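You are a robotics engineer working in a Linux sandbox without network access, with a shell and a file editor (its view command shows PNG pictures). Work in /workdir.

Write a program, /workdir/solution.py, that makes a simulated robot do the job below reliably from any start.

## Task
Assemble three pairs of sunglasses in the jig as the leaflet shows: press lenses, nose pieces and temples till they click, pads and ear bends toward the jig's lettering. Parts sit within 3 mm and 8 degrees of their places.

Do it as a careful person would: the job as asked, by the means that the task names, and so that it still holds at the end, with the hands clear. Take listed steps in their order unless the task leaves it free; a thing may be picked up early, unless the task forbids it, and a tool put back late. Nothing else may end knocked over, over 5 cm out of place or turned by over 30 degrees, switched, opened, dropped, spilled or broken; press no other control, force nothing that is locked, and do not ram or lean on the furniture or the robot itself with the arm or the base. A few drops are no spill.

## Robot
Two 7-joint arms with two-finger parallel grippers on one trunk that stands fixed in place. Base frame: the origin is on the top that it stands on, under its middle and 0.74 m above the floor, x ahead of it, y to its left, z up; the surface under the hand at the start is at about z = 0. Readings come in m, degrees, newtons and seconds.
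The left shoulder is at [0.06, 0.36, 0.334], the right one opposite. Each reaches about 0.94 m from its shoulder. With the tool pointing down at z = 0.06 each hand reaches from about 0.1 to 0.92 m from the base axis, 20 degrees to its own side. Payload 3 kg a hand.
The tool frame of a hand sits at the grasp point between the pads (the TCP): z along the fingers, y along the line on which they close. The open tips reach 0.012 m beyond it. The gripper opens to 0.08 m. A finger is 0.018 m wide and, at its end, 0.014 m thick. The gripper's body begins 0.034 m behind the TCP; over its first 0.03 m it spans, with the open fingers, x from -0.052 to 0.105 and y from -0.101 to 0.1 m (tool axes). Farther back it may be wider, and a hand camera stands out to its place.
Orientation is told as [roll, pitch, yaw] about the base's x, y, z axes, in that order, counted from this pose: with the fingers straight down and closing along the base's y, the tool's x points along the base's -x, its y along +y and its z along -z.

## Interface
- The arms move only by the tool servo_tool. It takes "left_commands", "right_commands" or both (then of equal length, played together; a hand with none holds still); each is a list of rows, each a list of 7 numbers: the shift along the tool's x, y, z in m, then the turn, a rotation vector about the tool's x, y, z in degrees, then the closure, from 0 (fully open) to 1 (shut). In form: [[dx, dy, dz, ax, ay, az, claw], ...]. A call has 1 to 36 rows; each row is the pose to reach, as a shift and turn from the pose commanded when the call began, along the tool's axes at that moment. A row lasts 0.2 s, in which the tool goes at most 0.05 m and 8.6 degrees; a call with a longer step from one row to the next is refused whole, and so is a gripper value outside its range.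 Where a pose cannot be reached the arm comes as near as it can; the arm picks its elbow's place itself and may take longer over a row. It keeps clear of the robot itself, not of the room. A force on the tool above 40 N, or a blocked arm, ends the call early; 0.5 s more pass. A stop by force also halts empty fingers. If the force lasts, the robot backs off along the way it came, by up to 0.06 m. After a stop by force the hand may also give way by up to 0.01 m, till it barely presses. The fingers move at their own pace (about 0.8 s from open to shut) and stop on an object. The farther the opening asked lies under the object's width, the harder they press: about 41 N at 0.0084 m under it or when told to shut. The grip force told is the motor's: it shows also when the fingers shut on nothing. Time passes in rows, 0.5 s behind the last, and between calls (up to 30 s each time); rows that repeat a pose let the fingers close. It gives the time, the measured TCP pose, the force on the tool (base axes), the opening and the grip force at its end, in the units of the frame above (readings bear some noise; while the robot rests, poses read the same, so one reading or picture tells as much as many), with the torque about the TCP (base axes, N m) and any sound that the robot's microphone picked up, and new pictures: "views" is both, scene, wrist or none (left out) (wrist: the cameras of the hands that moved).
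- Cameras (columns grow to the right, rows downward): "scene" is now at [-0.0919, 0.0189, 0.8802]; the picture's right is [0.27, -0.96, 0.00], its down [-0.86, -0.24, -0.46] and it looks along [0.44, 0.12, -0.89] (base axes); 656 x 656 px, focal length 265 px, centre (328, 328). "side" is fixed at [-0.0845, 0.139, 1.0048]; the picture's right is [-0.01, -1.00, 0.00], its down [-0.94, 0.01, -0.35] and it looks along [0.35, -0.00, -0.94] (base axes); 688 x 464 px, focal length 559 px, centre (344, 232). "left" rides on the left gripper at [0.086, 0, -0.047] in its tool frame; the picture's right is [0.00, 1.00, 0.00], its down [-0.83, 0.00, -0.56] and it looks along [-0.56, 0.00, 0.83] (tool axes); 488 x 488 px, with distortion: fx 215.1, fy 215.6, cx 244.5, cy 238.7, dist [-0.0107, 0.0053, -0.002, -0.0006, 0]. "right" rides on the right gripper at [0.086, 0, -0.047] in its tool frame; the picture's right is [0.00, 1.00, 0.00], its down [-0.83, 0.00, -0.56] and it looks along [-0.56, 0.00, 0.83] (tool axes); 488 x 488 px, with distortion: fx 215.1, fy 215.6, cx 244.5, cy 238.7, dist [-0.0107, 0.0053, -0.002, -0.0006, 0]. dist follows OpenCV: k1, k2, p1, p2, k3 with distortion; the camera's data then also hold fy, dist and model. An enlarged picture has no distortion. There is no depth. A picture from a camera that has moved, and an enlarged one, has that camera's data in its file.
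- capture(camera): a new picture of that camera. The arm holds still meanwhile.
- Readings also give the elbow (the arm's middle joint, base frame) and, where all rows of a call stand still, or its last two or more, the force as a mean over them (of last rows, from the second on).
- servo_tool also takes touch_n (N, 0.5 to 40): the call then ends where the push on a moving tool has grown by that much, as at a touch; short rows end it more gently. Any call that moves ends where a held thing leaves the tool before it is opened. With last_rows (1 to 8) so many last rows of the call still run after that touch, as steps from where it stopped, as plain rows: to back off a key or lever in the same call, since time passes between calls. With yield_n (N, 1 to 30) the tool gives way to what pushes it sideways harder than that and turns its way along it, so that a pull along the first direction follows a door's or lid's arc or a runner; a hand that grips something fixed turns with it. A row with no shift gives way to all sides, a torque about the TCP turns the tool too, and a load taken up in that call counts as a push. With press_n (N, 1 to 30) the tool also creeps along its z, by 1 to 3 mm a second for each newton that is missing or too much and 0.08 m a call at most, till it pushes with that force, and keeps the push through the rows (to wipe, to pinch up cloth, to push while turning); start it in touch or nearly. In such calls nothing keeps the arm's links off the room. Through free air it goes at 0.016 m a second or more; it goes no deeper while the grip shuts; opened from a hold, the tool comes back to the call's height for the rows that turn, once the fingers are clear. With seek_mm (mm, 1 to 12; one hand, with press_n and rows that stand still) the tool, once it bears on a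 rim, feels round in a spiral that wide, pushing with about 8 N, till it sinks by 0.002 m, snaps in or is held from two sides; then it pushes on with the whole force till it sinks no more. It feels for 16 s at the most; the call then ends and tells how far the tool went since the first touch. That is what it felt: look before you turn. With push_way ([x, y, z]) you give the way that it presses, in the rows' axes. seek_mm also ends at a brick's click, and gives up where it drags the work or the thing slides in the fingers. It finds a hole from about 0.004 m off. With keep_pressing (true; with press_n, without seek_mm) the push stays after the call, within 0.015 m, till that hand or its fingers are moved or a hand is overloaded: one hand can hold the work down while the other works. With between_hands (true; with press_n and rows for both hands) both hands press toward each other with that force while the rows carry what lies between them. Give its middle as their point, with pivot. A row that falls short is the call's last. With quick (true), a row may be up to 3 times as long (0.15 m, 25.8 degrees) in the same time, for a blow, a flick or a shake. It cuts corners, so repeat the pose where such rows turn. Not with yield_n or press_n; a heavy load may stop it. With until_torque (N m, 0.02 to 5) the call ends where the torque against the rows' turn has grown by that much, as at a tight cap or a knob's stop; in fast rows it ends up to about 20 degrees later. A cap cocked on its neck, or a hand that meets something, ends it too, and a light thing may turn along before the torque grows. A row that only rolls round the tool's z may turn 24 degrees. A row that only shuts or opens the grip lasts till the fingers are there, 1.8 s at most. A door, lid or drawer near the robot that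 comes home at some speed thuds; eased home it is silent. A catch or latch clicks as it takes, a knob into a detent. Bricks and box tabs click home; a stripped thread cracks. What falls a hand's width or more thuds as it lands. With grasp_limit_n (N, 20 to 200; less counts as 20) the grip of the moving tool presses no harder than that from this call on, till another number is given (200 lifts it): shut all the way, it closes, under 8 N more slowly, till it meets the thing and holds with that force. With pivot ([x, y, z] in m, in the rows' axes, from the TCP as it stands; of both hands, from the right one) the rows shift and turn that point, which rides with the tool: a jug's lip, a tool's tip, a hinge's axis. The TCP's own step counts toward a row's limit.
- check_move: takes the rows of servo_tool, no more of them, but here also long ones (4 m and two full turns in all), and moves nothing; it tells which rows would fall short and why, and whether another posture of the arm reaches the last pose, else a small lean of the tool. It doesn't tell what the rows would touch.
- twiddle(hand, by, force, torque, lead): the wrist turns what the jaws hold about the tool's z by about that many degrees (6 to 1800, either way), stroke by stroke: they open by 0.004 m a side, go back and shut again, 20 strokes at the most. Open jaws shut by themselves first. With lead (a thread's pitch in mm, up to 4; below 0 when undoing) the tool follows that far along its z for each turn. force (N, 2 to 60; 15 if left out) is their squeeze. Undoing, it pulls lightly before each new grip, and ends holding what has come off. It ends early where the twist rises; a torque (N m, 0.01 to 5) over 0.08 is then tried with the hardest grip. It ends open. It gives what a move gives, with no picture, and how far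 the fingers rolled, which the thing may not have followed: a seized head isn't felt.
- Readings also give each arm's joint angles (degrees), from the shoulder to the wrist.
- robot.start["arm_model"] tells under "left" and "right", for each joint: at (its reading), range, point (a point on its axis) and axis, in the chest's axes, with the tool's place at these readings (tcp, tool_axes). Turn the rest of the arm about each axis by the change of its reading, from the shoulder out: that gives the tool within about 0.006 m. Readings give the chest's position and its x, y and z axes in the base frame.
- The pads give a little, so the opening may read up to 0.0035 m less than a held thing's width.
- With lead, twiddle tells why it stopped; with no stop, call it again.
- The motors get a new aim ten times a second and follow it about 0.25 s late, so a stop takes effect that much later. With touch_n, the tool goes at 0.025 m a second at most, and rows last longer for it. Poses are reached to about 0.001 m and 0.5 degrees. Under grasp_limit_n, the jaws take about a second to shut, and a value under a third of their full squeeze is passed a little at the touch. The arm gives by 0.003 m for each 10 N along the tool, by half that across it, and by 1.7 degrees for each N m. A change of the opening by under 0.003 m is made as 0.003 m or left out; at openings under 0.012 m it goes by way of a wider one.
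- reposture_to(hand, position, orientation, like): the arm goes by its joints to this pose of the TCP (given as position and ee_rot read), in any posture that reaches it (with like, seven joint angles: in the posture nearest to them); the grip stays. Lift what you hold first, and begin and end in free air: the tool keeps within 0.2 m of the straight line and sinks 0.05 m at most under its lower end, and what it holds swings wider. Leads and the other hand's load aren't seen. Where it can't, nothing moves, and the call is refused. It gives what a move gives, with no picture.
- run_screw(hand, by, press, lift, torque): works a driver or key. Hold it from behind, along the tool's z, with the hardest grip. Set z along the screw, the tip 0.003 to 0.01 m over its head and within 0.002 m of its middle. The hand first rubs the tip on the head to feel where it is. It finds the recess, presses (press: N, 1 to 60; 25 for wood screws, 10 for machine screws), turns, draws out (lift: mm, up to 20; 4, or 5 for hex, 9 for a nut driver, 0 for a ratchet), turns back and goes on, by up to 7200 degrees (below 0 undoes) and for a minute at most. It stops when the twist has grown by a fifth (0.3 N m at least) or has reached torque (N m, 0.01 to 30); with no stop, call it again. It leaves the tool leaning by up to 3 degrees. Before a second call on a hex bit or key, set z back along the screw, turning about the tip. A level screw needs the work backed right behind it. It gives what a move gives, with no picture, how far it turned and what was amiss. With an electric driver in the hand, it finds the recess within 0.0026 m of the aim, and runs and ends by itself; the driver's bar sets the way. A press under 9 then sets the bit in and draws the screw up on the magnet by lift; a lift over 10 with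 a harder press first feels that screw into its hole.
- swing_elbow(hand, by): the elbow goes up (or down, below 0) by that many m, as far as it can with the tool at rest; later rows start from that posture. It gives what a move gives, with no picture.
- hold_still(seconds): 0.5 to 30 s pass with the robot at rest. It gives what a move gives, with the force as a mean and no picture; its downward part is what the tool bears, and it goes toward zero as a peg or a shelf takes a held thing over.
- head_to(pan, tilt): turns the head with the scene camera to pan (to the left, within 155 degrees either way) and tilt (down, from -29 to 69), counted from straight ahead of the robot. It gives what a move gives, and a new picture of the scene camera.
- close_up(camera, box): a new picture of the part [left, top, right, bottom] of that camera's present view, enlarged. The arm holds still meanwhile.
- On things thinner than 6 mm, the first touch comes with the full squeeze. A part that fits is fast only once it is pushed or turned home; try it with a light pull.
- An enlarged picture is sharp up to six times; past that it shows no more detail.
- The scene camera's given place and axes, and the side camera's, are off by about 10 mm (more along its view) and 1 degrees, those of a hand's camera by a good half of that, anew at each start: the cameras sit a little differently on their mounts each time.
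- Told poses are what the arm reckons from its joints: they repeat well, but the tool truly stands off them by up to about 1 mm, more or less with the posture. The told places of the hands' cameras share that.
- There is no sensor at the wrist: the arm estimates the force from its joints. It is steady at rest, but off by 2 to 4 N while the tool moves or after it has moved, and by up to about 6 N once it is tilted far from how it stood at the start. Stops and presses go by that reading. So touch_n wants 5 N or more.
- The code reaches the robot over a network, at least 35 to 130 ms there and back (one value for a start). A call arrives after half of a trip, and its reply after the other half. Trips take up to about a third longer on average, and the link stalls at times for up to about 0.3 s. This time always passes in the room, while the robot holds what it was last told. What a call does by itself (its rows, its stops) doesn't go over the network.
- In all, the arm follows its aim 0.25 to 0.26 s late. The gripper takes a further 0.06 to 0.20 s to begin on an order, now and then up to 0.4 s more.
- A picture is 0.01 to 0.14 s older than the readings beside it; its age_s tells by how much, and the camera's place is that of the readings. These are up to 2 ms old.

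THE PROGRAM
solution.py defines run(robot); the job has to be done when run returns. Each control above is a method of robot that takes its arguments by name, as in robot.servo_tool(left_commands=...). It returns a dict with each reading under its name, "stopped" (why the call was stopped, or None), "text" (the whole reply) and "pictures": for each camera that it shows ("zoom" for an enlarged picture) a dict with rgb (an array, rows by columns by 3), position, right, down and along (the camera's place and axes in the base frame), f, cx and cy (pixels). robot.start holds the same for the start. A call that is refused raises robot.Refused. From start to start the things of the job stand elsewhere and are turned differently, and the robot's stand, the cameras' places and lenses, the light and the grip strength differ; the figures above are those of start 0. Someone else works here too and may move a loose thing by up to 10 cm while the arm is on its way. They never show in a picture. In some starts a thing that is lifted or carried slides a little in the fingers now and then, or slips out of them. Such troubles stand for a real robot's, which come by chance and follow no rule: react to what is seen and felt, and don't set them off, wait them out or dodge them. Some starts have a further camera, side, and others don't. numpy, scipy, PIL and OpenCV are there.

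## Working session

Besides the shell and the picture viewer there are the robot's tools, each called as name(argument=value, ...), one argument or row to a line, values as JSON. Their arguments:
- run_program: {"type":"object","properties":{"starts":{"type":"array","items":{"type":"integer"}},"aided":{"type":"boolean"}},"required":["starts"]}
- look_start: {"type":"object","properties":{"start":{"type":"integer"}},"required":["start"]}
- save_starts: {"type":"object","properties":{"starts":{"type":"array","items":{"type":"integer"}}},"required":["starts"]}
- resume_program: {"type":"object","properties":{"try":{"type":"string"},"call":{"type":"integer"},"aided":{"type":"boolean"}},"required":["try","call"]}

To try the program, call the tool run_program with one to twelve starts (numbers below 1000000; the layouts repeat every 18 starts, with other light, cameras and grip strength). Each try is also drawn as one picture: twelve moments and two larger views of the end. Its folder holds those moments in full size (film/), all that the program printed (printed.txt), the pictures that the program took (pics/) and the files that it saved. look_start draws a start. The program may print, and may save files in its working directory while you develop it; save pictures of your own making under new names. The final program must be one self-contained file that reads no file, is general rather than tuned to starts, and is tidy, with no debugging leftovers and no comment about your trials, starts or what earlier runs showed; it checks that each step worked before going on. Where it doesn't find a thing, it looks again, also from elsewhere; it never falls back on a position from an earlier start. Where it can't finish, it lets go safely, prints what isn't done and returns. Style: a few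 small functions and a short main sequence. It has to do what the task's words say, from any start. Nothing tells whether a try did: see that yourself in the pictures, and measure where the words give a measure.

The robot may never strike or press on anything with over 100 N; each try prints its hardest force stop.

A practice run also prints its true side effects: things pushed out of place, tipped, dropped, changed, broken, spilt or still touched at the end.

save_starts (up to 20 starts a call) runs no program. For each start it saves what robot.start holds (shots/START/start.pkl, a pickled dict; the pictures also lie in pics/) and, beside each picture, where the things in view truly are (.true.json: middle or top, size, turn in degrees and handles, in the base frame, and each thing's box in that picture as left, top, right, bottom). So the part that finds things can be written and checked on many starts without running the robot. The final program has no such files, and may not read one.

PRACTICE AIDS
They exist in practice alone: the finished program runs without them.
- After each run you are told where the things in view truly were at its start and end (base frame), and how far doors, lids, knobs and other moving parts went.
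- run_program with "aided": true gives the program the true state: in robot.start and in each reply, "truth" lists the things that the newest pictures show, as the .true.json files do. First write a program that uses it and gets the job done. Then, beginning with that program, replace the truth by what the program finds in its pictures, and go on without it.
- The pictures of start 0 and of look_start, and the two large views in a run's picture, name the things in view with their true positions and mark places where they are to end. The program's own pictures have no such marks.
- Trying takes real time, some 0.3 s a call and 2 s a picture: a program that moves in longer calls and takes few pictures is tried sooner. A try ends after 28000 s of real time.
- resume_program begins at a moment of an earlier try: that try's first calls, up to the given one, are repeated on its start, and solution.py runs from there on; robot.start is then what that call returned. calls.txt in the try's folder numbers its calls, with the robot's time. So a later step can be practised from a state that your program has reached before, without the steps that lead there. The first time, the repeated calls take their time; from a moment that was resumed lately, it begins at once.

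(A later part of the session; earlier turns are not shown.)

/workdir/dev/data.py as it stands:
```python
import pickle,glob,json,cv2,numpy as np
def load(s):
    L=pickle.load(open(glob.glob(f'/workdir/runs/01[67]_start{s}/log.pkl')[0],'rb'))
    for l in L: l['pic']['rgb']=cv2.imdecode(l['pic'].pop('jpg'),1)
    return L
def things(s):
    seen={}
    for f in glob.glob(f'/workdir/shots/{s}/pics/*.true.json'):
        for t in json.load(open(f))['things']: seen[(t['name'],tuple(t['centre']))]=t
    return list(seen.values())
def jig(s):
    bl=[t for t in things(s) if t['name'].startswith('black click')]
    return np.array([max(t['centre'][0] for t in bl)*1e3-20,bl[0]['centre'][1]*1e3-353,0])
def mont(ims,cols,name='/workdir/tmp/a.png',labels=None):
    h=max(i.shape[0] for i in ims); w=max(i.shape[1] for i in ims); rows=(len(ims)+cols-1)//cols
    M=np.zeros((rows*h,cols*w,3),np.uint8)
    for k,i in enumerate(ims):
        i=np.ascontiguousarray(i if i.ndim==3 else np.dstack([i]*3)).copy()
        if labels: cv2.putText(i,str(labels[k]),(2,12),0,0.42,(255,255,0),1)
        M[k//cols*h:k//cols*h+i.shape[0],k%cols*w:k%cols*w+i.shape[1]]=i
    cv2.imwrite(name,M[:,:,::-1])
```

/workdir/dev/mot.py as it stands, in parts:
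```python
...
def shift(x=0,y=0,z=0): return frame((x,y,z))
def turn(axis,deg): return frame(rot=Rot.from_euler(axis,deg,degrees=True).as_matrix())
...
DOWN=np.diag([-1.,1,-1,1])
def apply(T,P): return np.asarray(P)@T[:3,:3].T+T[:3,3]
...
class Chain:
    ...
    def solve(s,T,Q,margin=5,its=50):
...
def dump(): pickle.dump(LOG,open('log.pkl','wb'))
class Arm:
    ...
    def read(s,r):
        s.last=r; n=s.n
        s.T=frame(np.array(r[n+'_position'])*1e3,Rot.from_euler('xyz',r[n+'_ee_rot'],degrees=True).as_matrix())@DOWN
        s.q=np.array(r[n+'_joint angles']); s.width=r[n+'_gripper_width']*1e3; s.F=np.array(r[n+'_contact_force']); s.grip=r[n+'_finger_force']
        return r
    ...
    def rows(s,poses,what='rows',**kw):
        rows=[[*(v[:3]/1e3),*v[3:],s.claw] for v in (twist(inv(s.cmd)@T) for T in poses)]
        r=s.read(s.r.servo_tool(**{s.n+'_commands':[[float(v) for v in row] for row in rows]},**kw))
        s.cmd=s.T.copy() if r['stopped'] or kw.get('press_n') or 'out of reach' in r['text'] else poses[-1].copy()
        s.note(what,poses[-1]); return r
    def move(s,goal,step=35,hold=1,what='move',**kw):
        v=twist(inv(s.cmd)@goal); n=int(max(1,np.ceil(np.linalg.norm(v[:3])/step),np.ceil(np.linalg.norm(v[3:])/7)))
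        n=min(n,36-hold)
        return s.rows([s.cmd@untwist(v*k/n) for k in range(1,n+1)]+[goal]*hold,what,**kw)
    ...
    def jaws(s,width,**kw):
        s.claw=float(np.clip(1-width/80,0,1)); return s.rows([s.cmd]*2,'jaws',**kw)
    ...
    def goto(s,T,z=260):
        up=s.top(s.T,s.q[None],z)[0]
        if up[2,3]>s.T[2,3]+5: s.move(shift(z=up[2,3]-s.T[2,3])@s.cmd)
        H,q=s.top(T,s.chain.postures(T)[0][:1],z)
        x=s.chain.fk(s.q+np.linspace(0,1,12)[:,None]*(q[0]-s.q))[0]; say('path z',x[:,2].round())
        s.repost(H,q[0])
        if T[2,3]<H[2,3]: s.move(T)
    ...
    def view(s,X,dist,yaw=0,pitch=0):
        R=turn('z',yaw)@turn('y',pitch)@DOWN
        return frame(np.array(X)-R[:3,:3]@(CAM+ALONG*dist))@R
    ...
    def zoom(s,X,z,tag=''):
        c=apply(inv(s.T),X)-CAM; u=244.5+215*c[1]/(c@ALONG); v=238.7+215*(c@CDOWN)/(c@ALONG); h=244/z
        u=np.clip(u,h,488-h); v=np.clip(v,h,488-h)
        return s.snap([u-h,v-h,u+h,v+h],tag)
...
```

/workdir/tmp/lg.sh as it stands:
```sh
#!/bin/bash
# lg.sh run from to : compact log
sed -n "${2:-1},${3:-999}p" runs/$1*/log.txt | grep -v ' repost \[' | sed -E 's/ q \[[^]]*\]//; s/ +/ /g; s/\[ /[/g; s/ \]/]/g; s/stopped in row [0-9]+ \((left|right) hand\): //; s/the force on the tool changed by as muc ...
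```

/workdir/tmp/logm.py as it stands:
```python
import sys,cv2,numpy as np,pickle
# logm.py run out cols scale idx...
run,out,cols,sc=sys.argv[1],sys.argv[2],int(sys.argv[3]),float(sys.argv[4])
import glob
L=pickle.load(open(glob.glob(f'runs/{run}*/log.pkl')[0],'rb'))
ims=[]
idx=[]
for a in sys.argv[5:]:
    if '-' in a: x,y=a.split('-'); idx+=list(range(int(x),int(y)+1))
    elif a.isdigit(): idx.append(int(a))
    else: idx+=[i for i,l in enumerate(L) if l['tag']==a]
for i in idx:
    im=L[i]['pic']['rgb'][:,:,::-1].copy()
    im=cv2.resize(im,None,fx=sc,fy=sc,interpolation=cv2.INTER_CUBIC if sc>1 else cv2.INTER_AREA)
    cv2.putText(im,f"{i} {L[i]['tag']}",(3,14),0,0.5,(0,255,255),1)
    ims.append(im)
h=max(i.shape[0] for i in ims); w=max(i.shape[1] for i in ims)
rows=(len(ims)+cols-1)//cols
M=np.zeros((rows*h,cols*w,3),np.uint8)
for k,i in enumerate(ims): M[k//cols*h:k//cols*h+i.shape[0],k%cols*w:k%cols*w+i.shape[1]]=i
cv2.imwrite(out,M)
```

View /workdir/tmp/a.png

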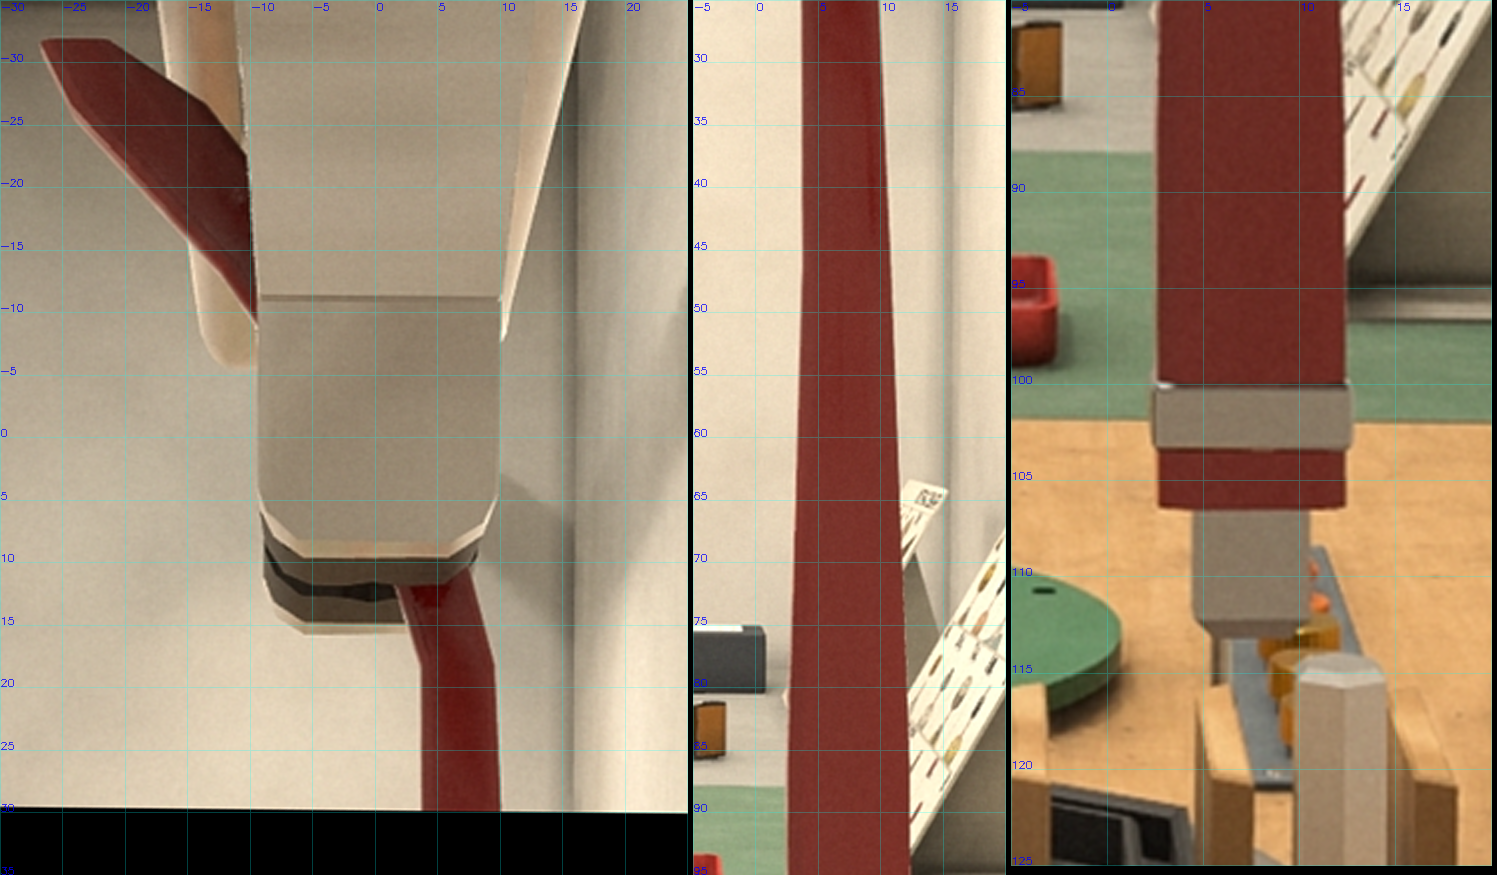

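```bash
cd /workdir
cat > solution.py <<'E'
import sys; sys.path.insert(0,'/workdir/dev')
from mot import *
def run(robot):
    try: main(robot)
    finally: dump()
def hand(A,tag,z=10,k=2.0,x=0): A.zoom(apply(A.T,[x,0,z]),k,tag)
def main(robot):
    S=pickle.load(open('/workdir/shots/7/start.pkl','rb'))
    L, R = Arm(robot, 'left',S), Arm(robot, 'right',S)
    J=np.array([365,20,0.]); R.claw=1
    T=shift(J[0]+8-7.5,J[1]+66.5,131.9)@turn('z',180)@DOWN
    L.goto(shift(400,400,420)@DOWN); L.goto(L.view([373,86.5,40],260,-90,-25))
    def look(tag):
        hand(R,tag,110,6,7); L.zoom([373,86.5,30],6,tag); L.zoom([373,86.5,90],1.8,tag)
    R.goto(shift(z=40)@T,250); R.move(shift(z=10)@T,step=10); look('hover')
    R.move(shift(z=-1)@T,step=1,touch_n=6); look('touch')
    for f in (8,14,20,26,30):
        r=R.rows([R.cmd]*4,'press%d'%f,press_n=f)
        if 'snap' in r['text']: break
    look('pressed')
    R.move(shift(z=3)@R.T,step=1,touch_n=6)
    R.move(shift(z=-2)@R.T,step=1)
    R.jaws(24); look('open')
    R.move(shift(z=50)@R.cmd,step=10); look('up')
E
```

```text
(no output)
```

resume_program(
  try="014_start7",
  call=244,
  aided=true,
)

```text
start 7: the program crashed; ended at 264 s after 4 calls; force stops 0; side effects: sun red temple is still touched; picture: runs/018_start7/film.png
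truly, at the start (base frame, m): black sunglass front middle [0.193, 0.278, 0.006], turned 71.0 degrees; red sunglass front middle [0.348, 0.229, 0.024], turned 162.0 degrees; cream sunglass front middle [0.326, 0.001, 0.019], turned -19.0 degrees; square green lens middle [0.293, -0.14, 0.024], turned -90.0 degrees; black click-in temple middle [0.385, 0.373, 0.078], turned 180.0 degrees; square green lens middle [0.296, -0.205, 0.024], turned -90.0 degrees; black click-in temple middle [0.345, 0.373, 0.078], turned 180.0 degrees; nose piece middle [0.254, -0.345, 0.005], turned 109.0 degrees; round brown lens middle [0.437, -0.14, 0.024], turned -90.0 degrees; red click-in temple middle [0.305, 0.373, 0.078], turned 180.0 degrees; round brown lens middle [0.437, -0.212, 0.024], turned -90.0 degrees; red click-in temple middle [0.265, 0.373, 0.078], turned 180.0 degrees; nose piece middle [0.143, -0.162, 0.005], turned 134.0 degrees; oval blue lens middle [0.365, -0.14, 0.024], turned -90.0 degrees; cream click-in temple middle [0.465, 0.373, 0.078], turned 180.0 degrees; oval blue lens middle [0.369, -0.221, 0.024], turned -83.0 degrees
truly, at the end (base frame, m): black sunglass front middle [0.437, 0.02, 0.019], turned -90.0 degrees; red sunglass front middle [0.365, 0.02, 0.019], turned -90.0 degrees; cream sunglass front middle [0.293, 0.02, 0.019], turned -90.0 degrees; square green lens middle [0.437, -0.013, 0.016], turned -90.0 degrees; black click-in temple middle [0.385, 0.373, 0.078], turned 180.0 degrees; square green lens middle [0.296, -0.205, 0.024], turned -90.0 degrees; black click-in temple middle [0.345, 0.373, 0.078], turned 180.0 degrees; nose piece middle [0.254, -0.345, 0.005], turned 109.0 degrees; round brown lens middle [0.365, -0.013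, 0.016], turned -91.0 degrees; red click-in temple middle [0.38, -0.014, 0.359], turned -180.0 degrees; round brown lens middle [0.437, -0.212, 0.024], turned -90.0 degrees; red click-in temple middle [0.265, 0.373, 0.078], turned 180.0 degrees; nose piece middle [0.368, 0.02, 0.024], turned -90.0 degrees; oval blue lens middle [0.293, -0.013, 0.016], turned -90.0 degrees; cream click-in temple middle [0.465, 0.373, 0.078], turned 180.0 degrees; oval blue lens middle [0.369, -0.221, 0.024], turned -83.0 degrees
Traceback (most recent call last):
  File "solution.py", line 4, in run
    try: main(robot)
         ~~~~^^^^^^^
  File "solution.py", line 15, in main
    R.goto(shift(z=40)@T,250); R.move(shift(z=10)@T,step=10); look('hover')
    ~~~~~~^^^^^^^^^^^^^^^^^^^
  File "/workdir/dev/mot.py", line 94, in goto
    s.repost(H,q[0])
    ~~~~~~~~^^^^^^^^
  File "/workdir/dev/mot.py", line 87, in repost
    s.read(s.r.reposture_to(hand=s.n,position=[float(v) for v in T[:3,3]/1e3],orientation=[float(v) for v in rpy(T)],like=[float(v) for v in like]))
           ~~~~~~~~~~~~~~~~^^^^^^^^^^^^^^^^^^^^^^^^^^^^^^^^^^^^^^^^^^^^^^^^^^^^^^^^^^^^^^^^^^^^^^^^^^^^^^^^^^^^^^^^^^^^^^^^^^^^^^^^^^^^^^^^^^^^^^^^
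Refused: it found no way there; nothing moved
```

```bash
cd /workdir; python - <<'E'
s=open('solution.py').read()
s=s.replace("""    L.goto(shift(400,400,420)@DOWN); L.goto(L.view([373,86.5,40],260,-90,-25))
""","""    R.goto(shift(z=40)@T,250)
    L.goto(shift(400,450,420)@DOWN); L.goto(L.view([373,86.5,40],300,-90,-40))
""").replace("R.goto(shift(z=40)@T,250); R.move(shift(z=10)","R.move(shift(z=10)")
open('solution.py','w').write(s)
E
```

```text
(no output)
```

resume_program(
  try="014_start7",
  call=244,
)

```text
start 7: the program ran to its end; ended at 283 s after 28 calls; force stops 1, the hardest at 40 N; side effects: sun black temple is still touched; picture: runs/019_start7/film.png
truly, at the start (base frame, m): black sunglass front middle [0.193, 0.278, 0.006], turned 71.0 degrees; red sunglass front middle [0.348, 0.229, 0.024], turned 162.0 degrees; cream sunglass front middle [0.326, 0.001, 0.019], turned -19.0 degrees; square green lens middle [0.293, -0.14, 0.024], turned -90.0 degrees; black click-in temple middle [0.385, 0.373, 0.078], turned 180.0 degrees; square green lens middle [0.296, -0.205, 0.024], turned -90.0 degrees; black click-in temple middle [0.345, 0.373, 0.078], turned 180.0 degrees; nose piece middle [0.254, -0.345, 0.005], turned 109.0 degrees; round brown lens middle [0.437, -0.14, 0.024], turned -90.0 degrees; red click-in temple middle [0.305, 0.373, 0.078], turned 180.0 degrees; round brown lens middle [0.437, -0.212, 0.024], turned -90.0 degrees; red click-in temple middle [0.265, 0.373, 0.078], turned 180.0 degrees; nose piece middle [0.143, -0.162, 0.005], turned 134.0 degrees; oval blue lens middle [0.365, -0.14, 0.024], turned -90.0 degrees; cream click-in temple middle [0.465, 0.373, 0.078], turned 180.0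 degrees; oval blue lens middle [0.369, -0.221, 0.024], turned -83.0 degrees
truly, at the end (base frame, m): black sunglass front middle [0.437, 0.02, 0.019], turned -90.0 degrees; red sunglass front middle [0.365, 0.02, 0.019], turned -90.0 degrees; cream sunglass front middle [0.293, 0.02, 0.019], turned -90.0 degrees; square green lens middle [0.437, -0.013, 0.016], turned -90.0 degrees; black click-in temple middle [0.384, 0.374, 0.077], turned -180.0 degrees; square green lens middle [0.296, -0.205, 0.024], turned -90.0 degrees; black click-in temple middle [0.345, 0.373, 0.078], turned 180.0 degrees; nose piece middle [0.254, -0.345, 0.005], turned 109.0 degrees; round brown lens middle [0.365, -0.013, 0.016], turned -91.0 degrees; red click-in temple middle [0.359, 0.087, 0.091], turned -90.0 degrees; round brown lens middle [0.437, -0.212, 0.024], turned -90.0 degrees; red click-in temple middle [0.265, 0.373, 0.078], turned 180.0 degrees; nose piece middle [0.368, 0.02, 0.024], turned -90.0 degrees; oval blue lens middle [0.293, -0.013, 0.016], turned -90.0 degrees; cream click-in temple middle [0.465, 0.373, 0.078], turned 180.0 degrees; oval blue lens middle [0.369, -0.221, 0.024], turned -83.0 degrees
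```

```bash
cd /workdir; tmp/lg.sh 019 1 99 260; python tmp/logm.py 019 tmp/a.png 6 0.55 0-14
```

```text
path z [400. 388. 375. 362. 349. 336. 322. 308. 294. 279. 265. 250.]
260.9 r move [365.7 86.7 171.7] [0.2 -0.1 179.7] err [0.2 -0.2 0.2 -0.2 -0.1 0.3] F [0.9 -0.9 0.4] w 4.6 g 37 
path z [699. 678. 655. 632. 607. 582. 556. 530. 503. 475. 448. 420.]
path z [420. 401. 384. 368. 353. 338. 324. 311. 298. 285. 272. 260.]
267.8 l move [373.8 279.1 169.4] [0.1 -39.9 -90.] err [-18.24 0.8 -21.83 -0.1 0.1 0.] F [-1. 1.5 -0.1] w 80.2 g 0 the force on the tool passed its limit at 40 
269.1 r move [365.5 86.6 141.5] [0.2 -0.1 179.7] err [0. -0.1 0.4 -0.2 -0.1 0.3] F [-0.4 -0.4 1.2] w 4.6 g 37 
272.2 r move [365.6 87.2 133.] [0.2 -0.1 179.7] err [0.1 -0.7 -2.1 -0.2 -0.1 0.3] F [-1.4 -0.2 5.6] w 4.6 g 37 
273.8 r press8 [366.1 87.2 132.8] [0.1 -0.1 179.7] err [0.6 -0.7 -1.9 -0.1 -0.1 0.3] F [-1.3 0.2 7.6] w 4.6 g 37 
275.1 r press14 [366.2 88.1 131.5] [0.1 -0.2 179.7] err [0.1 -0.9 1.3 -0. -0.1 -0.] F [-2.5 -0.4 14.1] w 4.6 g 36 heard: snap 
276.6 r move [366.3 87.3 131.8] [0.1 -0.1 179.7] err [0.11 0.79 2.7 0. 0.1 0.] F [-1.4 0.4 7.4] w 4.6 g 37 
278.4 r move [366.3 87.8 131.6] [0. 0.1 179.7] err [-0.01 -0.5 -1.8 0.1 0.2 0.] F [-1.6 -0.1 16.7] w 4.6 g 37 
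280.3 r jaws [366.4 87.5 131.8] [0.1 0.1 179.7] err [0.1 -0.2 -2. -0. 0.2 0.] F [-0.6 -0.3 0.9] w 24.3 g 0 
282.2 r move [365.5 85.7 173.7] [0.1 0.1 179.7] err [-0.78 1.59 6.1 -0. 0.2 0.] F [-0.9 0.4 0.5] w 24.3 g 0 
```

View /workdir/tmp/a.png

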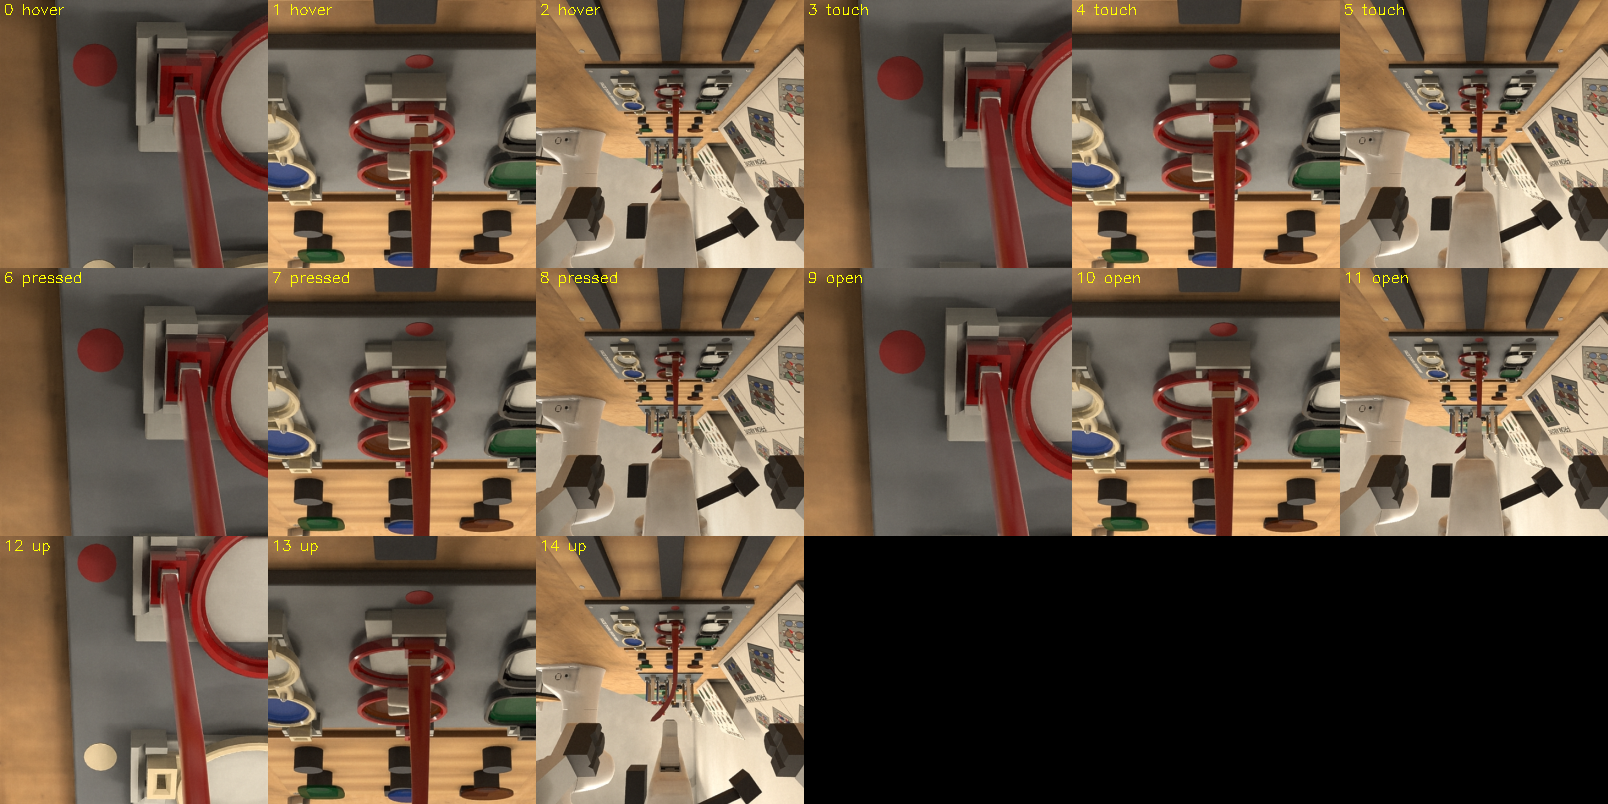

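```bash
cd /workdir
mkdir -p src; cat > src/10_geometry.py <<'E'
"""Assemble three pairs of sunglasses in the jig.

Lengths are in mm, angles in degrees, and poses are 4x4 matrices in the base frame.
"""
import cv2
import numpy as np
from scipy import fft
from scipy.optimize import least_squares
from scipy.spatial.transform import Rotation

inv, norm = np.linalg.inv, np.linalg.norm
rng = np.random.default_rng(0)


# ---------------------------------------------------------------- poses

def frame(place=(0, 0, 0), axes=np.eye(3)):
    pose = np.zeros(np.shape(place)[:-1] + (4, 4))
    pose[..., :3, :3], pose[..., :3, 3], pose[..., 3, 3] = axes, place, 1
    return pose


def shift(x=0, y=0, z=0):
    return frame((x, y, z))


def turn(axes, *angles):
    return frame(axes=Rotation.from_euler(axes, np.squeeze(angles), degrees=True).as_matrix())


def twist(pose):
    """A pose as six numbers: its shift and its rotation vector."""
    angles = Rotation.from_matrix(pose[..., :3, :3]).as_rotvec(degrees=True)
    return np.concatenate([pose[..., :3, 3], angles], -1)


def untwist(six):
    six = np.array(six, float)
    return frame(six[..., :3], Rotation.from_rotvec(six[..., 3:], degrees=True).as_matrix())


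def apply(pose, points):
    return np.atleast_2d(points) @ np.swapaxes(pose[..., :3, :3], -1, -2) + pose[..., None, :3, 3]


def unit(vectors):
    return vectors / (norm(vectors, axis=-1, keepdims=True) + 1e-12)


def place(pose):
    return pose[..., :3, 3]


DOWN = turn('y', 180)


E
cat > src/20_shapes.py <<'E'
# ---------------------------------------------------------------- shapes

def rectangle(x, y, z, half_x, half_y):
    return np.array([(x + i * half_x, y + j * half_y, z) for i, j in ((-1, -1), (1, -1), (1, 1), (-1, 1))])


def oval(x, y, z, half_x, half_y, power=2, offset=0, count=40):
    """A superellipse, moved outward by an offset."""
    angles = np.arange(count) * 2 * np.pi / count
    ray = np.c_[np.cos(angles), np.sin(angles)]
    rim = ray / norm(ray, power, axis=1)[:, None] * (half_x, half_y)
    outward = unit(np.sign(ray) * np.abs(ray) ** (power - 1) / (half_x, half_y))
    return np.c_[rim + offset * outward + (x, y), np.full(count, z)]


def solid(rings):
    """Closes a stack of rings at both ends. A list of rings that ends as it began is closed already."""
    rings = np.array(rings, float)
    caps = np.broadcast_to(rings.mean(1, keepdims=True), rings.shape)
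    return np.concatenate([caps[:1], rings, caps[-1:]])


def box(x0, x1, y0, y1, z0, z1):
    return solid([rectangle((x0 + x1) / 2, (y0 + y1) / 2, z, abs(x1 - x0) / 2, abs(y1 - y0) / 2) for z in (z0, z1)])


def lathe(x, y, profile, count=20):
    return [oval(x, y, z, radius, radius, count=count) for radius, z in profile]


class Shape:
    """The surface of a rigid thing, made of stacks of rings."""

    def __init__(self, *stacks):
        quads, edges = [], []
        for stack in map(np.array, stacks):
            a, d = stack[:-1], stack[1:]
            b, c = np.roll(a, -1, 1), np.roll(d, -1, 1)
            normal = unit(np.cross(c - a, d - b))
            quads.append(np.stack([a, b, c, d, normal], 2).reshape(-1, 5, 3))
            for end, axis in ((b, 0), (d, 1)):
                edges.append(np.stack([a, end, normal, np.roll(normal, 1, axis)], 2).reshape(-1, 4, 3))
        self.quads, self.edges = np.vstack(quads), np.vstack(edges)
        triangles = np.vstack([self.quads[:, [0, 1, 2]], self.quads[:, [0, 2, 3]]])
        areas = norm(np.cross(triangles[:, 1] - triangles[:, 0], triangles[:, 2] - triangles[:, 0]), axis=1) / 2
        self.triangles, self.areas = triangles[areas > 1e-6], areas[areas > 1e-6]
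        corners = self.quads[:, 0]
        self.middle = (corners.min(0) + corners.max(0)) / 2
        self.radius = norm(corners - self.middle, axis=1).max()

    def cloud(self, step):
        """Points about a step apart on the surface."""
        points = []
        for a, b, c, d, _ in self.quads:
            u = np.linspace(0, 1, int(max(norm(b - a), norm(c - d)) / step) + 2)[:, None, None]
            v = np.linspace(0, 1, int(max(norm(d - a), norm(c - b)) / step) + 2)[:, None]
            points.append(((a + (b - a) * u) * (1 - v) + (d + (c - d) * u) * v).reshape(-1, 3))
        points = np.vstack(points)
        return points[np.unique(np.round(points / step), axis=0, return_index=True)[1]]

    def hides(self, points, eye):
        """Tells which points lie behind this shape as seen from the eye."""
        rays = self.triangles - eye
        rays = rays[np.linalg.det(rays) < -1e-6]
        sight = points - eye
        weights = inv(rays.transpose(0, 2, 1)).astype(np.float32) @ sight.T.astype(np.float32)
        return ((weights.min(1) > -1e-6) & (weights.sum(1) > 1 + 0.2 / norm(sight, axis=1))).any(0)

    def outline(self, eye, count):
        """Points on the creases and contours that the eye sees, and the edges' directions there."""
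        start, end, left, right = self.edges.transpose(1, 0, 2)
        facing = [((eye - start) * normal).sum(1) > 0 for normal in (left, right)]
        seen = (facing[0] != facing[1]) | (facing[0] & ((left * right).sum(1) < 0.8))
        start, along = start[seen], (end - start)[seen]
        lengths = np.r_[0, np.cumsum(norm(along, axis=1))]
        marks = (np.arange(count) + 0.5) / count * lengths[-1]
        k = np.searchsorted(lengths, marks) - 1
        points = start[k] + unit(along[k]) * (marks - lengths[k])[:, None]
        seen = ~self.hides(points, eye)
        return points[seen], unit(along[k])[seen]

    def skin(self, eye, count):
        """Points on the faces that the eye sees, evenly spread over its view."""
        views = np.maximum(-np.linalg.det(self.triangles - eye), 0)
        k = np.searchsorted(np.cumsum(views), (np.arange(count) + 0.5) / count * views.sum())
        points = (self.triangles[k] * rng.dirichlet((2, 2, 2), count)[:, :, None]).sum(1)
        return points[~self.hides(points, eye)]


def front_shape(lens):
    """Face down on z = 0, brow toward +x."""
    rim = [(3.2, 0), (4, 1.1), (4, 5.5), (3.3, 6.4), (1.5, 6.4), (.3, 4.7), (.3, 2.6), (-1.3, 2.6), (-1.3, 0), (3.2, 0)]
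    socket = [(0, 6.5, 5), (12.4, 6.5, 5), (12.4, 4.55, 3.05), (10.9, 3.15, 1.65), (3, 3.15, 1.65)]
    return Shape(*[[oval(0, y, z, *lens, offset) for offset, z in rim] for y in (-33, 33)],
                 *[solid([rectangle(8, y, *level) for level in socket]) for y in (-66.5, 66.5)],
                 box(4, 12, -12, 12, 1.5, 5.4), solid(lathe(8, 0, [(1.8, 4), (1.8, 9.8), (.9, 10.8)], 12)))


def lens_shape(lens):
    """The lower side of its edge on z = 0, bulging downward."""
    half_x, half_y, power = lens
    levels = [(.5, -1.5), (1, 0), (1, 2), (.5, .5)]
    return Shape(solid([oval(0, 0, z, half_x * size, half_y * size, power) for size, z in levels]))


def nose_shape():
    """The middle of its hub at the origin, pads toward -x."""
    hub = lathe(0, 0, [(5.5, -4.8), (5.5, 4.8), (3.2, 4.8), (2, 3.6), (2, -3.6), (3.2, -4.8), (5.5, -4.8)])
    pad = [(-4.8, .6), (-4.2, 0), (4.2, 0), (4.8, .6)]
    return Shape(hub, *[apply(turn('z', -17.6 * side),
                              solid([oval(-10.2, 3.6 * side, z, 7.1 - cut, 1.72 - cut, 8, 0, 16) for z, cut in pad]))
                        for side in (-1, 1)])


def temple_shape():
    """Upright, its shoulder at the origin, the ear bend toward -x."""
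    shaft = [(0, 0, 4.8), (0, 24, 4.8), (0, 60, 3.45), (0, 88, 3), (-4, 101, 3.4), (-12.5, 116, 4.6),
             (-25, 133, 5.4), (-30, 138.2, 2.6)]
    return Shape(solid([rectangle(x, 0, z, half, 2) for x, z, half in shaft]), box(-5.2, 5.2, -2.3, 2.3, 3.2, 6.4),
                 solid([rectangle(0, 0, z, 3 - cut, 1.5 - cut) for z, cut in ((-6.6, .8), (-5.6, 0), (0, 0))]))


def jig_solids():
    """The jig's plate with its three nests, its lettering toward -x."""
    solids = [box(-117.4, 117.4, -97.4, 97.4, 0, 8)]
    for row in ROWS.values():
        solids.append(box(row - 16, row + 18, -76, 76, 8, 13))
        for side in (-1, 1):
            end = shift(row + 8) @ turn('z', 90 - 90 * side)
            walls = [[rectangle(0, 77 - half, z, 12, half) for z, half in ((8, 2.6), (17.4, 2.6), (20.4, 1.35))]]
            walls += [[rectangle(x * (12 - half), 68.2, z, half, 3.8) for z, half in ((8, 2.6), (17.4, 2.6), (20.4, 1.3))]
                      for x in (-1, 1)]
            solids += [apply(end, solid(rings)) for rings in walls + [lathe(0, 88, [(6, 8), (6, 8.5)])]]
    return solids


ROWS = {'cream': -72, 'red': 0, 'black': 72}
LENSES = {'cream': (17, 24, 2), 'red': (22.5, 22.5, 2), 'black': (19, 24, 3.9)}
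JIG = Shape(*jig_solids())


E
cat > src/30_vision.py <<'E'
# ---------------------------------------------------------------- vision

class Picture:
    """An image with its pinhole camera and the (shape, pose) pairs that may block its view."""

    def __init__(self, image, camera, focal, centre, blockers=()):
        self.image, self.camera, self.focal, self.centre, self.blockers = image, camera, focal, centre, blockers

    def project(self, points):
        local = (points - place(self.camera)) @ self.camera[:3, :3]
        return local[..., :2] / np.maximum(local[..., 2:], 1) * self.focal + self.centre

    def shows(self, points):
        pixels = self.project(points)
        seen = ((pixels > 3) & (pixels < np.array(self.image.shape[1::-1]) - 4)).all(1)
        for shape, pose in self.blockers:
            seen &= ~shape.hides(apply(inv(pose), points), place(inv(pose) @ self.camera))
        return seen

    def around(self, point, radius, grain):
        """The part round a point, turned to face it and resampled to a grain in mm a pixel."""
        sight = point - place(self.camera)
        right = unit(np.cross(self.camera[:3, 1], sight))
        axes = np.c_[right, np.cross(unit(sight), right), unit(sight)]
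        return self.warped(axes, norm(sight) / grain, np.full(2, radius / grain), np.full(2, int(2 * radius / grain)))

    def warped(self, axes, focal, centre, size):
        """The view from the same place with other axes and another lens."""
        def lens(f, c):
            return np.array([[f, 0, c[0]], [0, f, c[1]], [0, 0, 1]])
        fine = int(np.clip(np.ceil(self.focal / focal), 1, 6))
        mapping = lens(focal * fine, (centre + .5) * fine - .5) @ axes.T @ self.camera[:3, :3]
        image = cv2.warpPerspective(self.image, mapping @ inv(lens(self.focal, self.centre)), tuple(size * fine),
                                    flags=cv2.INTER_LINEAR, borderMode=cv2.BORDER_REPLICATE)
        image = cv2.resize(image, tuple(size), interpolation=cv2.INTER_AREA)
        return Picture(image, frame(place(self.camera), axes), focal, centre)

    def tones(self):
        return cv2.GaussianBlur(np.sqrt(self.image.astype(np.float32)), (0, 0), 0.9)

    def edge_field(self):
        """For each pixel a complex number: how surely an edge runs there, at twice the angle of its normal."""
        tones = self.tones()
        slope = cv2.Sobel(tones, cv2.CV_32F, 1, 0, scale=1 / 8) + 1j * cv2.Sobel(tones, cv2.CV_32F, 0, 1, scale=1 / 8)
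        field = (slope ** 2).sum(2)
        strength = np.sqrt(np.abs(field))
        return field / (strength + 1e-6) / (strength + 0.3)


def sample(image, pixels):
    rows, columns = (np.clip(pixels[..., k] + .5, 0, image.shape[1 - k] - 1).astype(int) for k in (1, 0))
    return image[rows, columns]


def seen_outline(shape, pose, picture, count):
    points, along = shape.outline(place(inv(pose) @ picture.camera), count)
    seen = picture.shows(apply(pose, points))
    return points[seen], along[seen]


def edge_pixels(picture, poses, points, along):
    """Where edge points fall in the picture, and their normals there as complex numbers."""
    pixels = picture.project(apply(poses, points))
    tangent = (picture.project(apply(poses, points + along / 10)) - pixels) @ (1, 1j)
    return pixels, 1j * tangent / (np.abs(tangent) + 1e-9)


def climb(shape, guess, pictures, spread, grains):
    """Improves a rough pose by drawing many round it and following those that best lie on edges."""
    centred = guess @ shift(*shape.middle)
    spread = np.array(spread, float)
    mean, scatter = np.zeros(6), np.diag(spread ** 2)
    pose = guess
    for grain in grains:
        views = []
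        for picture in pictures:
            patch = picture.around(apply(pose, shape.middle)[0], 1.15 * shape.radius + 3 * spread[:3].max(), grain)
            views.append((patch, patch.edge_field(), seen_outline(shape, pose, picture, 200)))
        for _ in range(4):
            steps = rng.multivariate_normal(mean, scatter, 200)
            poses = centred @ untwist(steps) @ shift(*-shape.middle)
            scores = -0.002 * ((steps / spread) ** 2).sum(1)
            for patch, field, outline in views:
                pixels, normals = edge_pixels(patch, poses, *outline)
                scores += (sample(field, pixels) * normals.conj() ** 2).real.sum(1) / 150 / len(views)
            best = steps[np.argsort(-scores)[:16]]
            mean, scatter = best.mean(0), 0.7 * np.cov(best.T) + 0.3 * scatter
        pose = centred @ untwist(mean) @ shift(*-shape.middle)
    return pose


def nearest_edges(tones, pixels, normals, reach):
    """Along each normal, the distance to the likeliest edge within about reach pixels, and a weight for it."""
    steps = np.arange(-2 * reach - 2, 2 * reach + 2.1, .5)
    line = (pixels @ (1, 1j))[:, None] + normals[:, None] * steps
    values = cv2.remap(tones, line.real.astype(np.float32), line.imag.astype(np.float32), cv2.INTER_CUBIC,
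                       borderMode=cv2.BORDER_REPLICATE)
    slope = norm(values[:, 2:] - values[:, :-2], axis=2)
    before, here, after, steps = slope[:, :-2], slope[:, 1:-1], slope[:, 2:], steps[2:-2]
    merit = (here >= before) * (here > after) * np.minimum(here, .6) * np.exp(-(steps / reach) ** 2 / 2)
    best = np.arange(len(merit)), merit.argmax(1)
    nudge = (before - after)[best] / np.minimum((before - 2 * here + after)[best], -1e-9) / 4
    return steps[best[1]] + np.clip(nudge, -.5, .5), np.clip((merit[best] - .06) / .3, 0, 1)


def polish(shape, guess, pictures, spread, grain):
    """Fits the shape's edges to the pictures' edges. Returns the pose and the share of edges that were found."""
    centred = guess @ shift(*shape.middle)
    patches = [p.around(place(centred), 1.15 * shape.radius + 5, grain) for p in pictures]
    tones = [patch.tones() for patch in patches]
    step, prior = np.zeros(6), np.diag(3 / np.array(spread, float) ** 2)
    for reach in (3, 2.5, 2, 1.5, 1.5):
        poses = centred @ untwist(step + np.eye(7, 6, -1) / 100) @ shift(*-shape.middle)
        slopes, gaps, weights = [], [], []
        for picture, patch, tone in zip(pictures, patches, tones):
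            outline = seen_outline(shape, poses[0], picture, 500)
            if len(outline[0]):
                pixels, normals = edge_pixels(patch, poses, *outline)
                gap, weight = nearest_edges(tone, pixels[0], normals[0], reach)
                slopes.append(((pixels[1:] - pixels[0]) @ (1, 1j) * normals[0].conj()).real.T * 100)
                gaps.append(gap), weights.append(weight)
        if not gaps:
            return guess, 0
        slopes, gaps, weights, change = np.vstack(slopes), np.hstack(gaps), np.hstack(weights), np.zeros(6)
        for _ in range(6):
            trust = weights / (1 + (2 * (gaps - slopes @ change) / reach) ** 2)
            change = np.linalg.solve(slopes.T * trust @ slopes + prior, slopes.T * trust @ gaps - prior @ step)
        step += change
    return centred @ untwist(step) @ shift(*-shape.middle), trust.sum() / max(len(trust), 100)


E
cat > build.sh <<'E'
#!/bin/bash
# build.sh [dev]: joins src/*.py into sol.py (for offline tests) and, with an argument, into solution.py
cd /workdir; cat src/*.py > dev/sol.py
[ "$1" = final ] && cp dev/sol.py solution.py
[ "$1" = dev ] && cat dev/sol.py dev/hooks.py > solution.py
exit 0
E
chmod +x build.sh; ./build.sh
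cat > dev/tools.py <<'E'
import sys; sys.path.insert(0,'/workdir/dev')
import pickle,time,glob,numpy as np,cv2
import sol; from sol import *
import data; from data import mont
np.set_printoptions(suppress=True,linewidth=170,precision=2)
def told(p): 
    u,_,vt=np.linalg.svd(np.array([p['right'],p['down'],p['along']]).T); return frame(np.array(p['position'])*1e3,u@vt)
def pic(l,e=np.eye(4)):
    p=l['pic']; return Picture(p['rgb'],told(p)@e,p['f'],np.array([p['cx'],p['cy']])-.5)
def draw(P,items,sc=1,count=1500):
    im=cv2.resize(P.image,None,fx=sc,fy=sc,interpolation=cv2.INTER_CUBIC if sc>=1 else cv2.INTER_AREA)
    for it in items:
        shape,pose=it[:2]; col=it[2] if len(it)>2 else (0,255,255)
        pts,_=seen_outline(shape,pose,P,count); q=np.round((P.project(apply(pose,pts))+.5)*sc-.5).astype(int)
        im[q[:,1],q[:,0]]=col
    return im
def show(T): return '%s %s'%(place(T).round(1),Rotation.from_matrix(T[:3,:3]).as_euler('xyz',degrees=True).round(1))
E
cat > tmp/c1.py <<'E'
import sys; sys.path.insert(0,'dev')
from tools import *
def calib(pics,jig):
    fits=[]
    for P in pics:
        T=climb(JIG,jig,[P],(6,6,6,1,1,1),(3,2,1.2)); T,s=polish(JIG,T,[P],(10,10,10,3,3,3),.8); T,s=polish(JIG,T,[P],(10,10,10,3,3,3),.55); fits.append((T,s))
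    marks=np.vstack([rectangle(0,0,10,110,90),[0,0,10]])
    def res(x):
        e=untwist(x[:6]); J=untwist([x[6],x[7],0,0,0,x[8]])
        r=[]
        for P,(T,s) in zip(pics,fits):
            a=apply(inv(P.camera)@T,marks); b=apply(inv(P.camera@e)@J,marks)
            r.append(((a[:,:2]/a[:,2:]-b[:,:2]/b[:,2:])*300).ravel())
        return np.concatenate(r+[x[:6]*[.03,.03,.03,.3,.3,.3]])
    o=least_squares(res,np.r_[np.zeros(6),place(jig)[:2],0],loss='soft_l1',f_scale=.4)
    return o.x,np.sqrt((o.fun[:-6].reshape(len(pics),-1)**2).mean(1)),np.array([s for T,s in fits])
E={}
for s in range(18):
    D=data.load(s); J=data.jig(s)
    for h in('right','left'):
        t=time.time(); pics=[pic(l) for l in D if l['hand']==h and l['tag']=='jig']
        x,r,sc=calib(pics,shift(*J)@untwist(rng.normal(size=6)*[3,3,0,0,0,.5])); E[s,h]=x
        print(s,h[0],x[:6].round(1),(x[6:8]-J[:2]).round(1),x[8].round(2),'res',r.round(1),'sup',sc.min().round(2),sc.max().round(2),'%.1fs'%(time.time()-t),flush=True)
pickle.dump(E,open('tmp/E.pkl','wb'))
E
OMP_NUM_THREADS=1 python tmp/c1.py
```

```text
0 r [ 0.6 -1.5  5.2  0.2  0.4 -0.6] [-0.1  0.2] 0.38 res [0.4 0.3 0.1 0.1 0.2 0.3] sup 0.66 0.74 0.6s
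0 l [-5.1  0.5 -4.1 -0.   0.4  0.1] [-0.4 -0.3] 0.31 res [0.3 0.2 0.1 0.1 0.2 0.1] sup 0.72 0.79 0.6s
1 r [ 0.2  6.3  4.8  0.1  0.1 -0.4] [0.6 0.1] -0.04 res [0.1 0.1 0.2 0.2 0.1 0.5] sup 0.75 0.8 0.5s
1 l [ 3.6  1.5  6.3 -0.1 -0.5  0.5] [0.2 0.9] -0.03 res [0.2 0.2 0.2 0.1 0.2 0.1] sup 0.75 0.81 0.6s
2 r [3.4 3.8 1.5 0.3 0.1 0.4] [0.6 0.5] -0.23 res [0.1 0.1 0.1 0.2 0. ] sup 0.69 0.73 0.5s
2 l [ -2.8  -0.5 -10.8   0.2   0.6  -0.3] [0.2 0.9] 0.04 res [0.1 0.3 0.2 0.1 0.2 0.1] sup 0.71 0.77 0.5s
3 r [ 7.2  2.2  3.5  0.9 -0.4  0.1] [-0.4 -0.7] 0.18 res [0.1 0.1 0.2 0.2 0.2] sup 0.76 0.83 0.5s
3 l [ 2.2 -1.6 -2.7 -0.5  0.4  0.1] [0.1 0.2] 0.25 res [0.4 0.1 0.1 0.1 0.2 0.1] sup 0.63 0.71 0.6s
4 r [-5.5  3.3 -7.2 -0.2 -0.1  0.1] [ 0.6 -0.3] -0.05 res [0.1 0.1 0.1 0.2 0.1 0.2] sup 0.73 0.79 0.6s
4 l [-4.1 -1.6  6.6  0.4 -0.  -0.3] [-0.   0.1] 0.1 res [0.2 0.2 0.1 0.1 0.3 0.1] sup 0.7 0.75 0.6s
5 r [-4.5 -0.   5.5  0.3 -0.1  0.5] [0.5 0.2] -0.1 res [0.1 0.1 0.1 0.1 0.2 0.1] sup 0.72 0.77 0.5s
5 l [ 3.7  1.8 -9.   1.1  0.4  0.2] [-0.2  0.8] 0.05 res [0.1 0.1 0.2 0.1 0.2 0.1] sup 0.68 0.74 0.5s
6 r [ 0.8  0.4 -0.7  0.1  0.4 -1. ] [ 0.6 -0.5] 0.69 res [0.5 0.3 0.3 0.2 0.3 0.2] sup 0.76 0.82 0.5s
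6 l [ 2.   6.4 -4.3 -0.2  0.4 -0.3] [0.  0.1] 0.32 res [0.2 0.1 0.2 0.1 0.1] sup 0.74 0.81 0.5s
7 r [-14.9   6.    2.6  -0.3   1.2  -0.8] [0.5 0.6] 0.31 res [0.4 0.2 0.1 0.1 0.2 0.1] sup 0.74 0.8 0.6s
7 l [-7.8  0.8 -5.6 -0.2  0.1 -0.2] [-0.1  1.4] 0.34 res [0.3 0.2 0.2 0.3 1.6 0.2] sup 0.58 0.81 0.6s
8 r [ 5.   0.4  4.9  0.1 -0.8  1.1] [-0.3  0.5] -1.27 res [0.5 0.5 0.2 0.3 0.2] sup 0.68 0.74 0.4s
8 l [ 0.2 -5.1  3.9 -0.1  0.1  0.1] [-0.8 -1.1] -0.4 res [0.3 0.2 0.2 0.2 0.2 0.1] sup 0.69 0.73 0.5s
9 r [  1.5  -0.5 -10.7  -0.1  -0.3  -0.2] [-0.6  0.3] -0.25 res [0.2 0.2 0.  0.1 0.2 0.2] sup 0.75 0.79 0.5s
9 l [-1.   3.4 -0.3  0.1 -0.3 -0.5] [-1.2 -0.3] -0.12 res [0.2 0.3 0.1 0.2 0.1 0.2] sup 0.7 0.76 0.5s
10 r [-8.9  0.8 -7.4 -0.4  0.1 -0. ] [ 0.3 -0. ] 0.05 res [0.1 0.2 0.1 0.2 0.1] sup 0.69 0.75 0.4s
10 l [-1.1 -1.8 -4.3  0.4  0.3  0.4] [0.5 0.5] 0.24 res [0.1 0.1 0.1] sup 0.74 0.77 0.2s
11 r [-2.7  5.3 10.4  0.2 -0.6 -0. ] [0.3 0.2] -0.19 res [0.4 0.3 0.1 0.2 0.1 0.2] sup 0.73 0.79 0.5s
11 l [-1.2  4.6 -7.4 -0.2 -0.3 -0.3] [-0.7  0.4] -0.04 res [0.2 0.2 0.1 0.2 0.2 0.2] sup 0.71 0.77 0.5s
12 r [ 1.4 -4.2 -5.3  0.3 -0.6 -0.3] [ 0.5 -0.2] -0.71 res [0.2 0.1 0.2 0.1 0.1] sup 0.72 0.77 0.4s
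12 l [ 6.2 -0.3 -0.9  0.  -0.8  0.5] [-0.5  0.5] -0.59 res [0.3 0.2 0.2 0.1 0.4 0.2] sup 0.74 0.8 0.5s
13 r [-0.8  9.5 -1.4  0.7 -0.1 -0.4] [0.4 0.4] 0.17 res [0.2 0.1 0.1 0.2 0.3 0.1] sup 0.76 0.79 0.5s
13 l [ 5.1 -1.7  5.6  0.4 -0.7 -0. ] [ 0.2 -0.2] -0.03 res [0.1 0.3 0.2 0.2 0.2] sup 0.73 0.78 0.5s
14 r [-2.5  5.   7.7  0.3 -0.1  0.2] [0.5 0.5] 0.28 res [0.2 0.2 0.2 0.1 0.3 0.2] sup 0.7 0.77 0.5s
14 l [ 4.8 -1.5  2.2  0.1 -0.2 -0.5] [-0.3 -0.1] 0.32 res [0.1 0.2 0.2 0.1 0.1 0.2] sup 0.67 0.72 0.5s
15 r [ 1.9 -0.8  2.7  0.3 -0.1 -0.8] [-0.2  0.1] -0.19 res [0.2 0.2 0.1 0.1 0.1 0.1] sup 0.71 0.75 0.5s
15 l [ 4.2 -2.5 -7.3  0.3 -0.1  0.5] [-0.8 -0.2] -0.22 res [0.1 0.1 0.1 0.1 0.1] sup 0.75 0.81 0.4s
16 r [-3.1  2.5 -1.  -1.2  0.3  0.7] [0.2 0. ] -0.54 res [0.2 0.1 0.2 0.1 0.3 0.2] sup 0.73 0.77 0.5s
16 l [-1.   1.8 -5.1  0.3  0.3  0.1] [-0.   0.8] -0.16 res [0.1 0.2 0.1 0.2 0.1 0.1] sup 0.74 0.79 0.5s
17 r [ 3.   1.2  4.5  0.1 -0.2  0.1] [0.5 0.7] 0.39 res [0.3 0.1 0.2 0.3 0.2] sup 0.69 0.77 0.4s
17 l [ -7.8   1.9 -12.    0.3   0.1   0.6] [-0.3 -0.1] 0.04 res [0.2 0.1 0.2 0.1 0.2 0.2] sup 0.73 0.78 0.5s
```

```bash
cd /workdir; cat > tmp/c2.py <<'E'
import sys; sys.path.insert(0,'dev')
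from tools import *
E=pickle.load(open('tmp/E.pkl','rb'))
def finger(w):
    out=[]
    for s in(-1,1):
        for y0,y1,lv in ((0,7,[(-9,9),(8.2,9),(11,7.5),(12,5.5)]),(7,14,[(-9,9),(8.2,9),(11,7.5),(12,5.5)])):
            out.append(solid([rectangle(0,s*(w/2+(y0+y1)/2),z,h,(y1-y0)/2) for z,h in lv]))
    return Shape(*out)
ims=[]
for s,h in((1,'right'),(4,'left'),(9,'right')):
    l=[l for l in data.load(s) if l['hand']==h and l['tag']=='finger'][0]
    P=pic(l,untwist(E[s,h][:6])); w=l['last'][h+'_gripper_width']*1e3; print(w)
    ims.append(draw(P,[(finger(w),l['T'])],2)[200:800])
mont(ims[:2]+[cv2.resize(P.image,None,fx=2,fy=2)[200:800]],2)
E
python tmp/c2.py
```

```text
29.5
29.8
30.099999999999998
```

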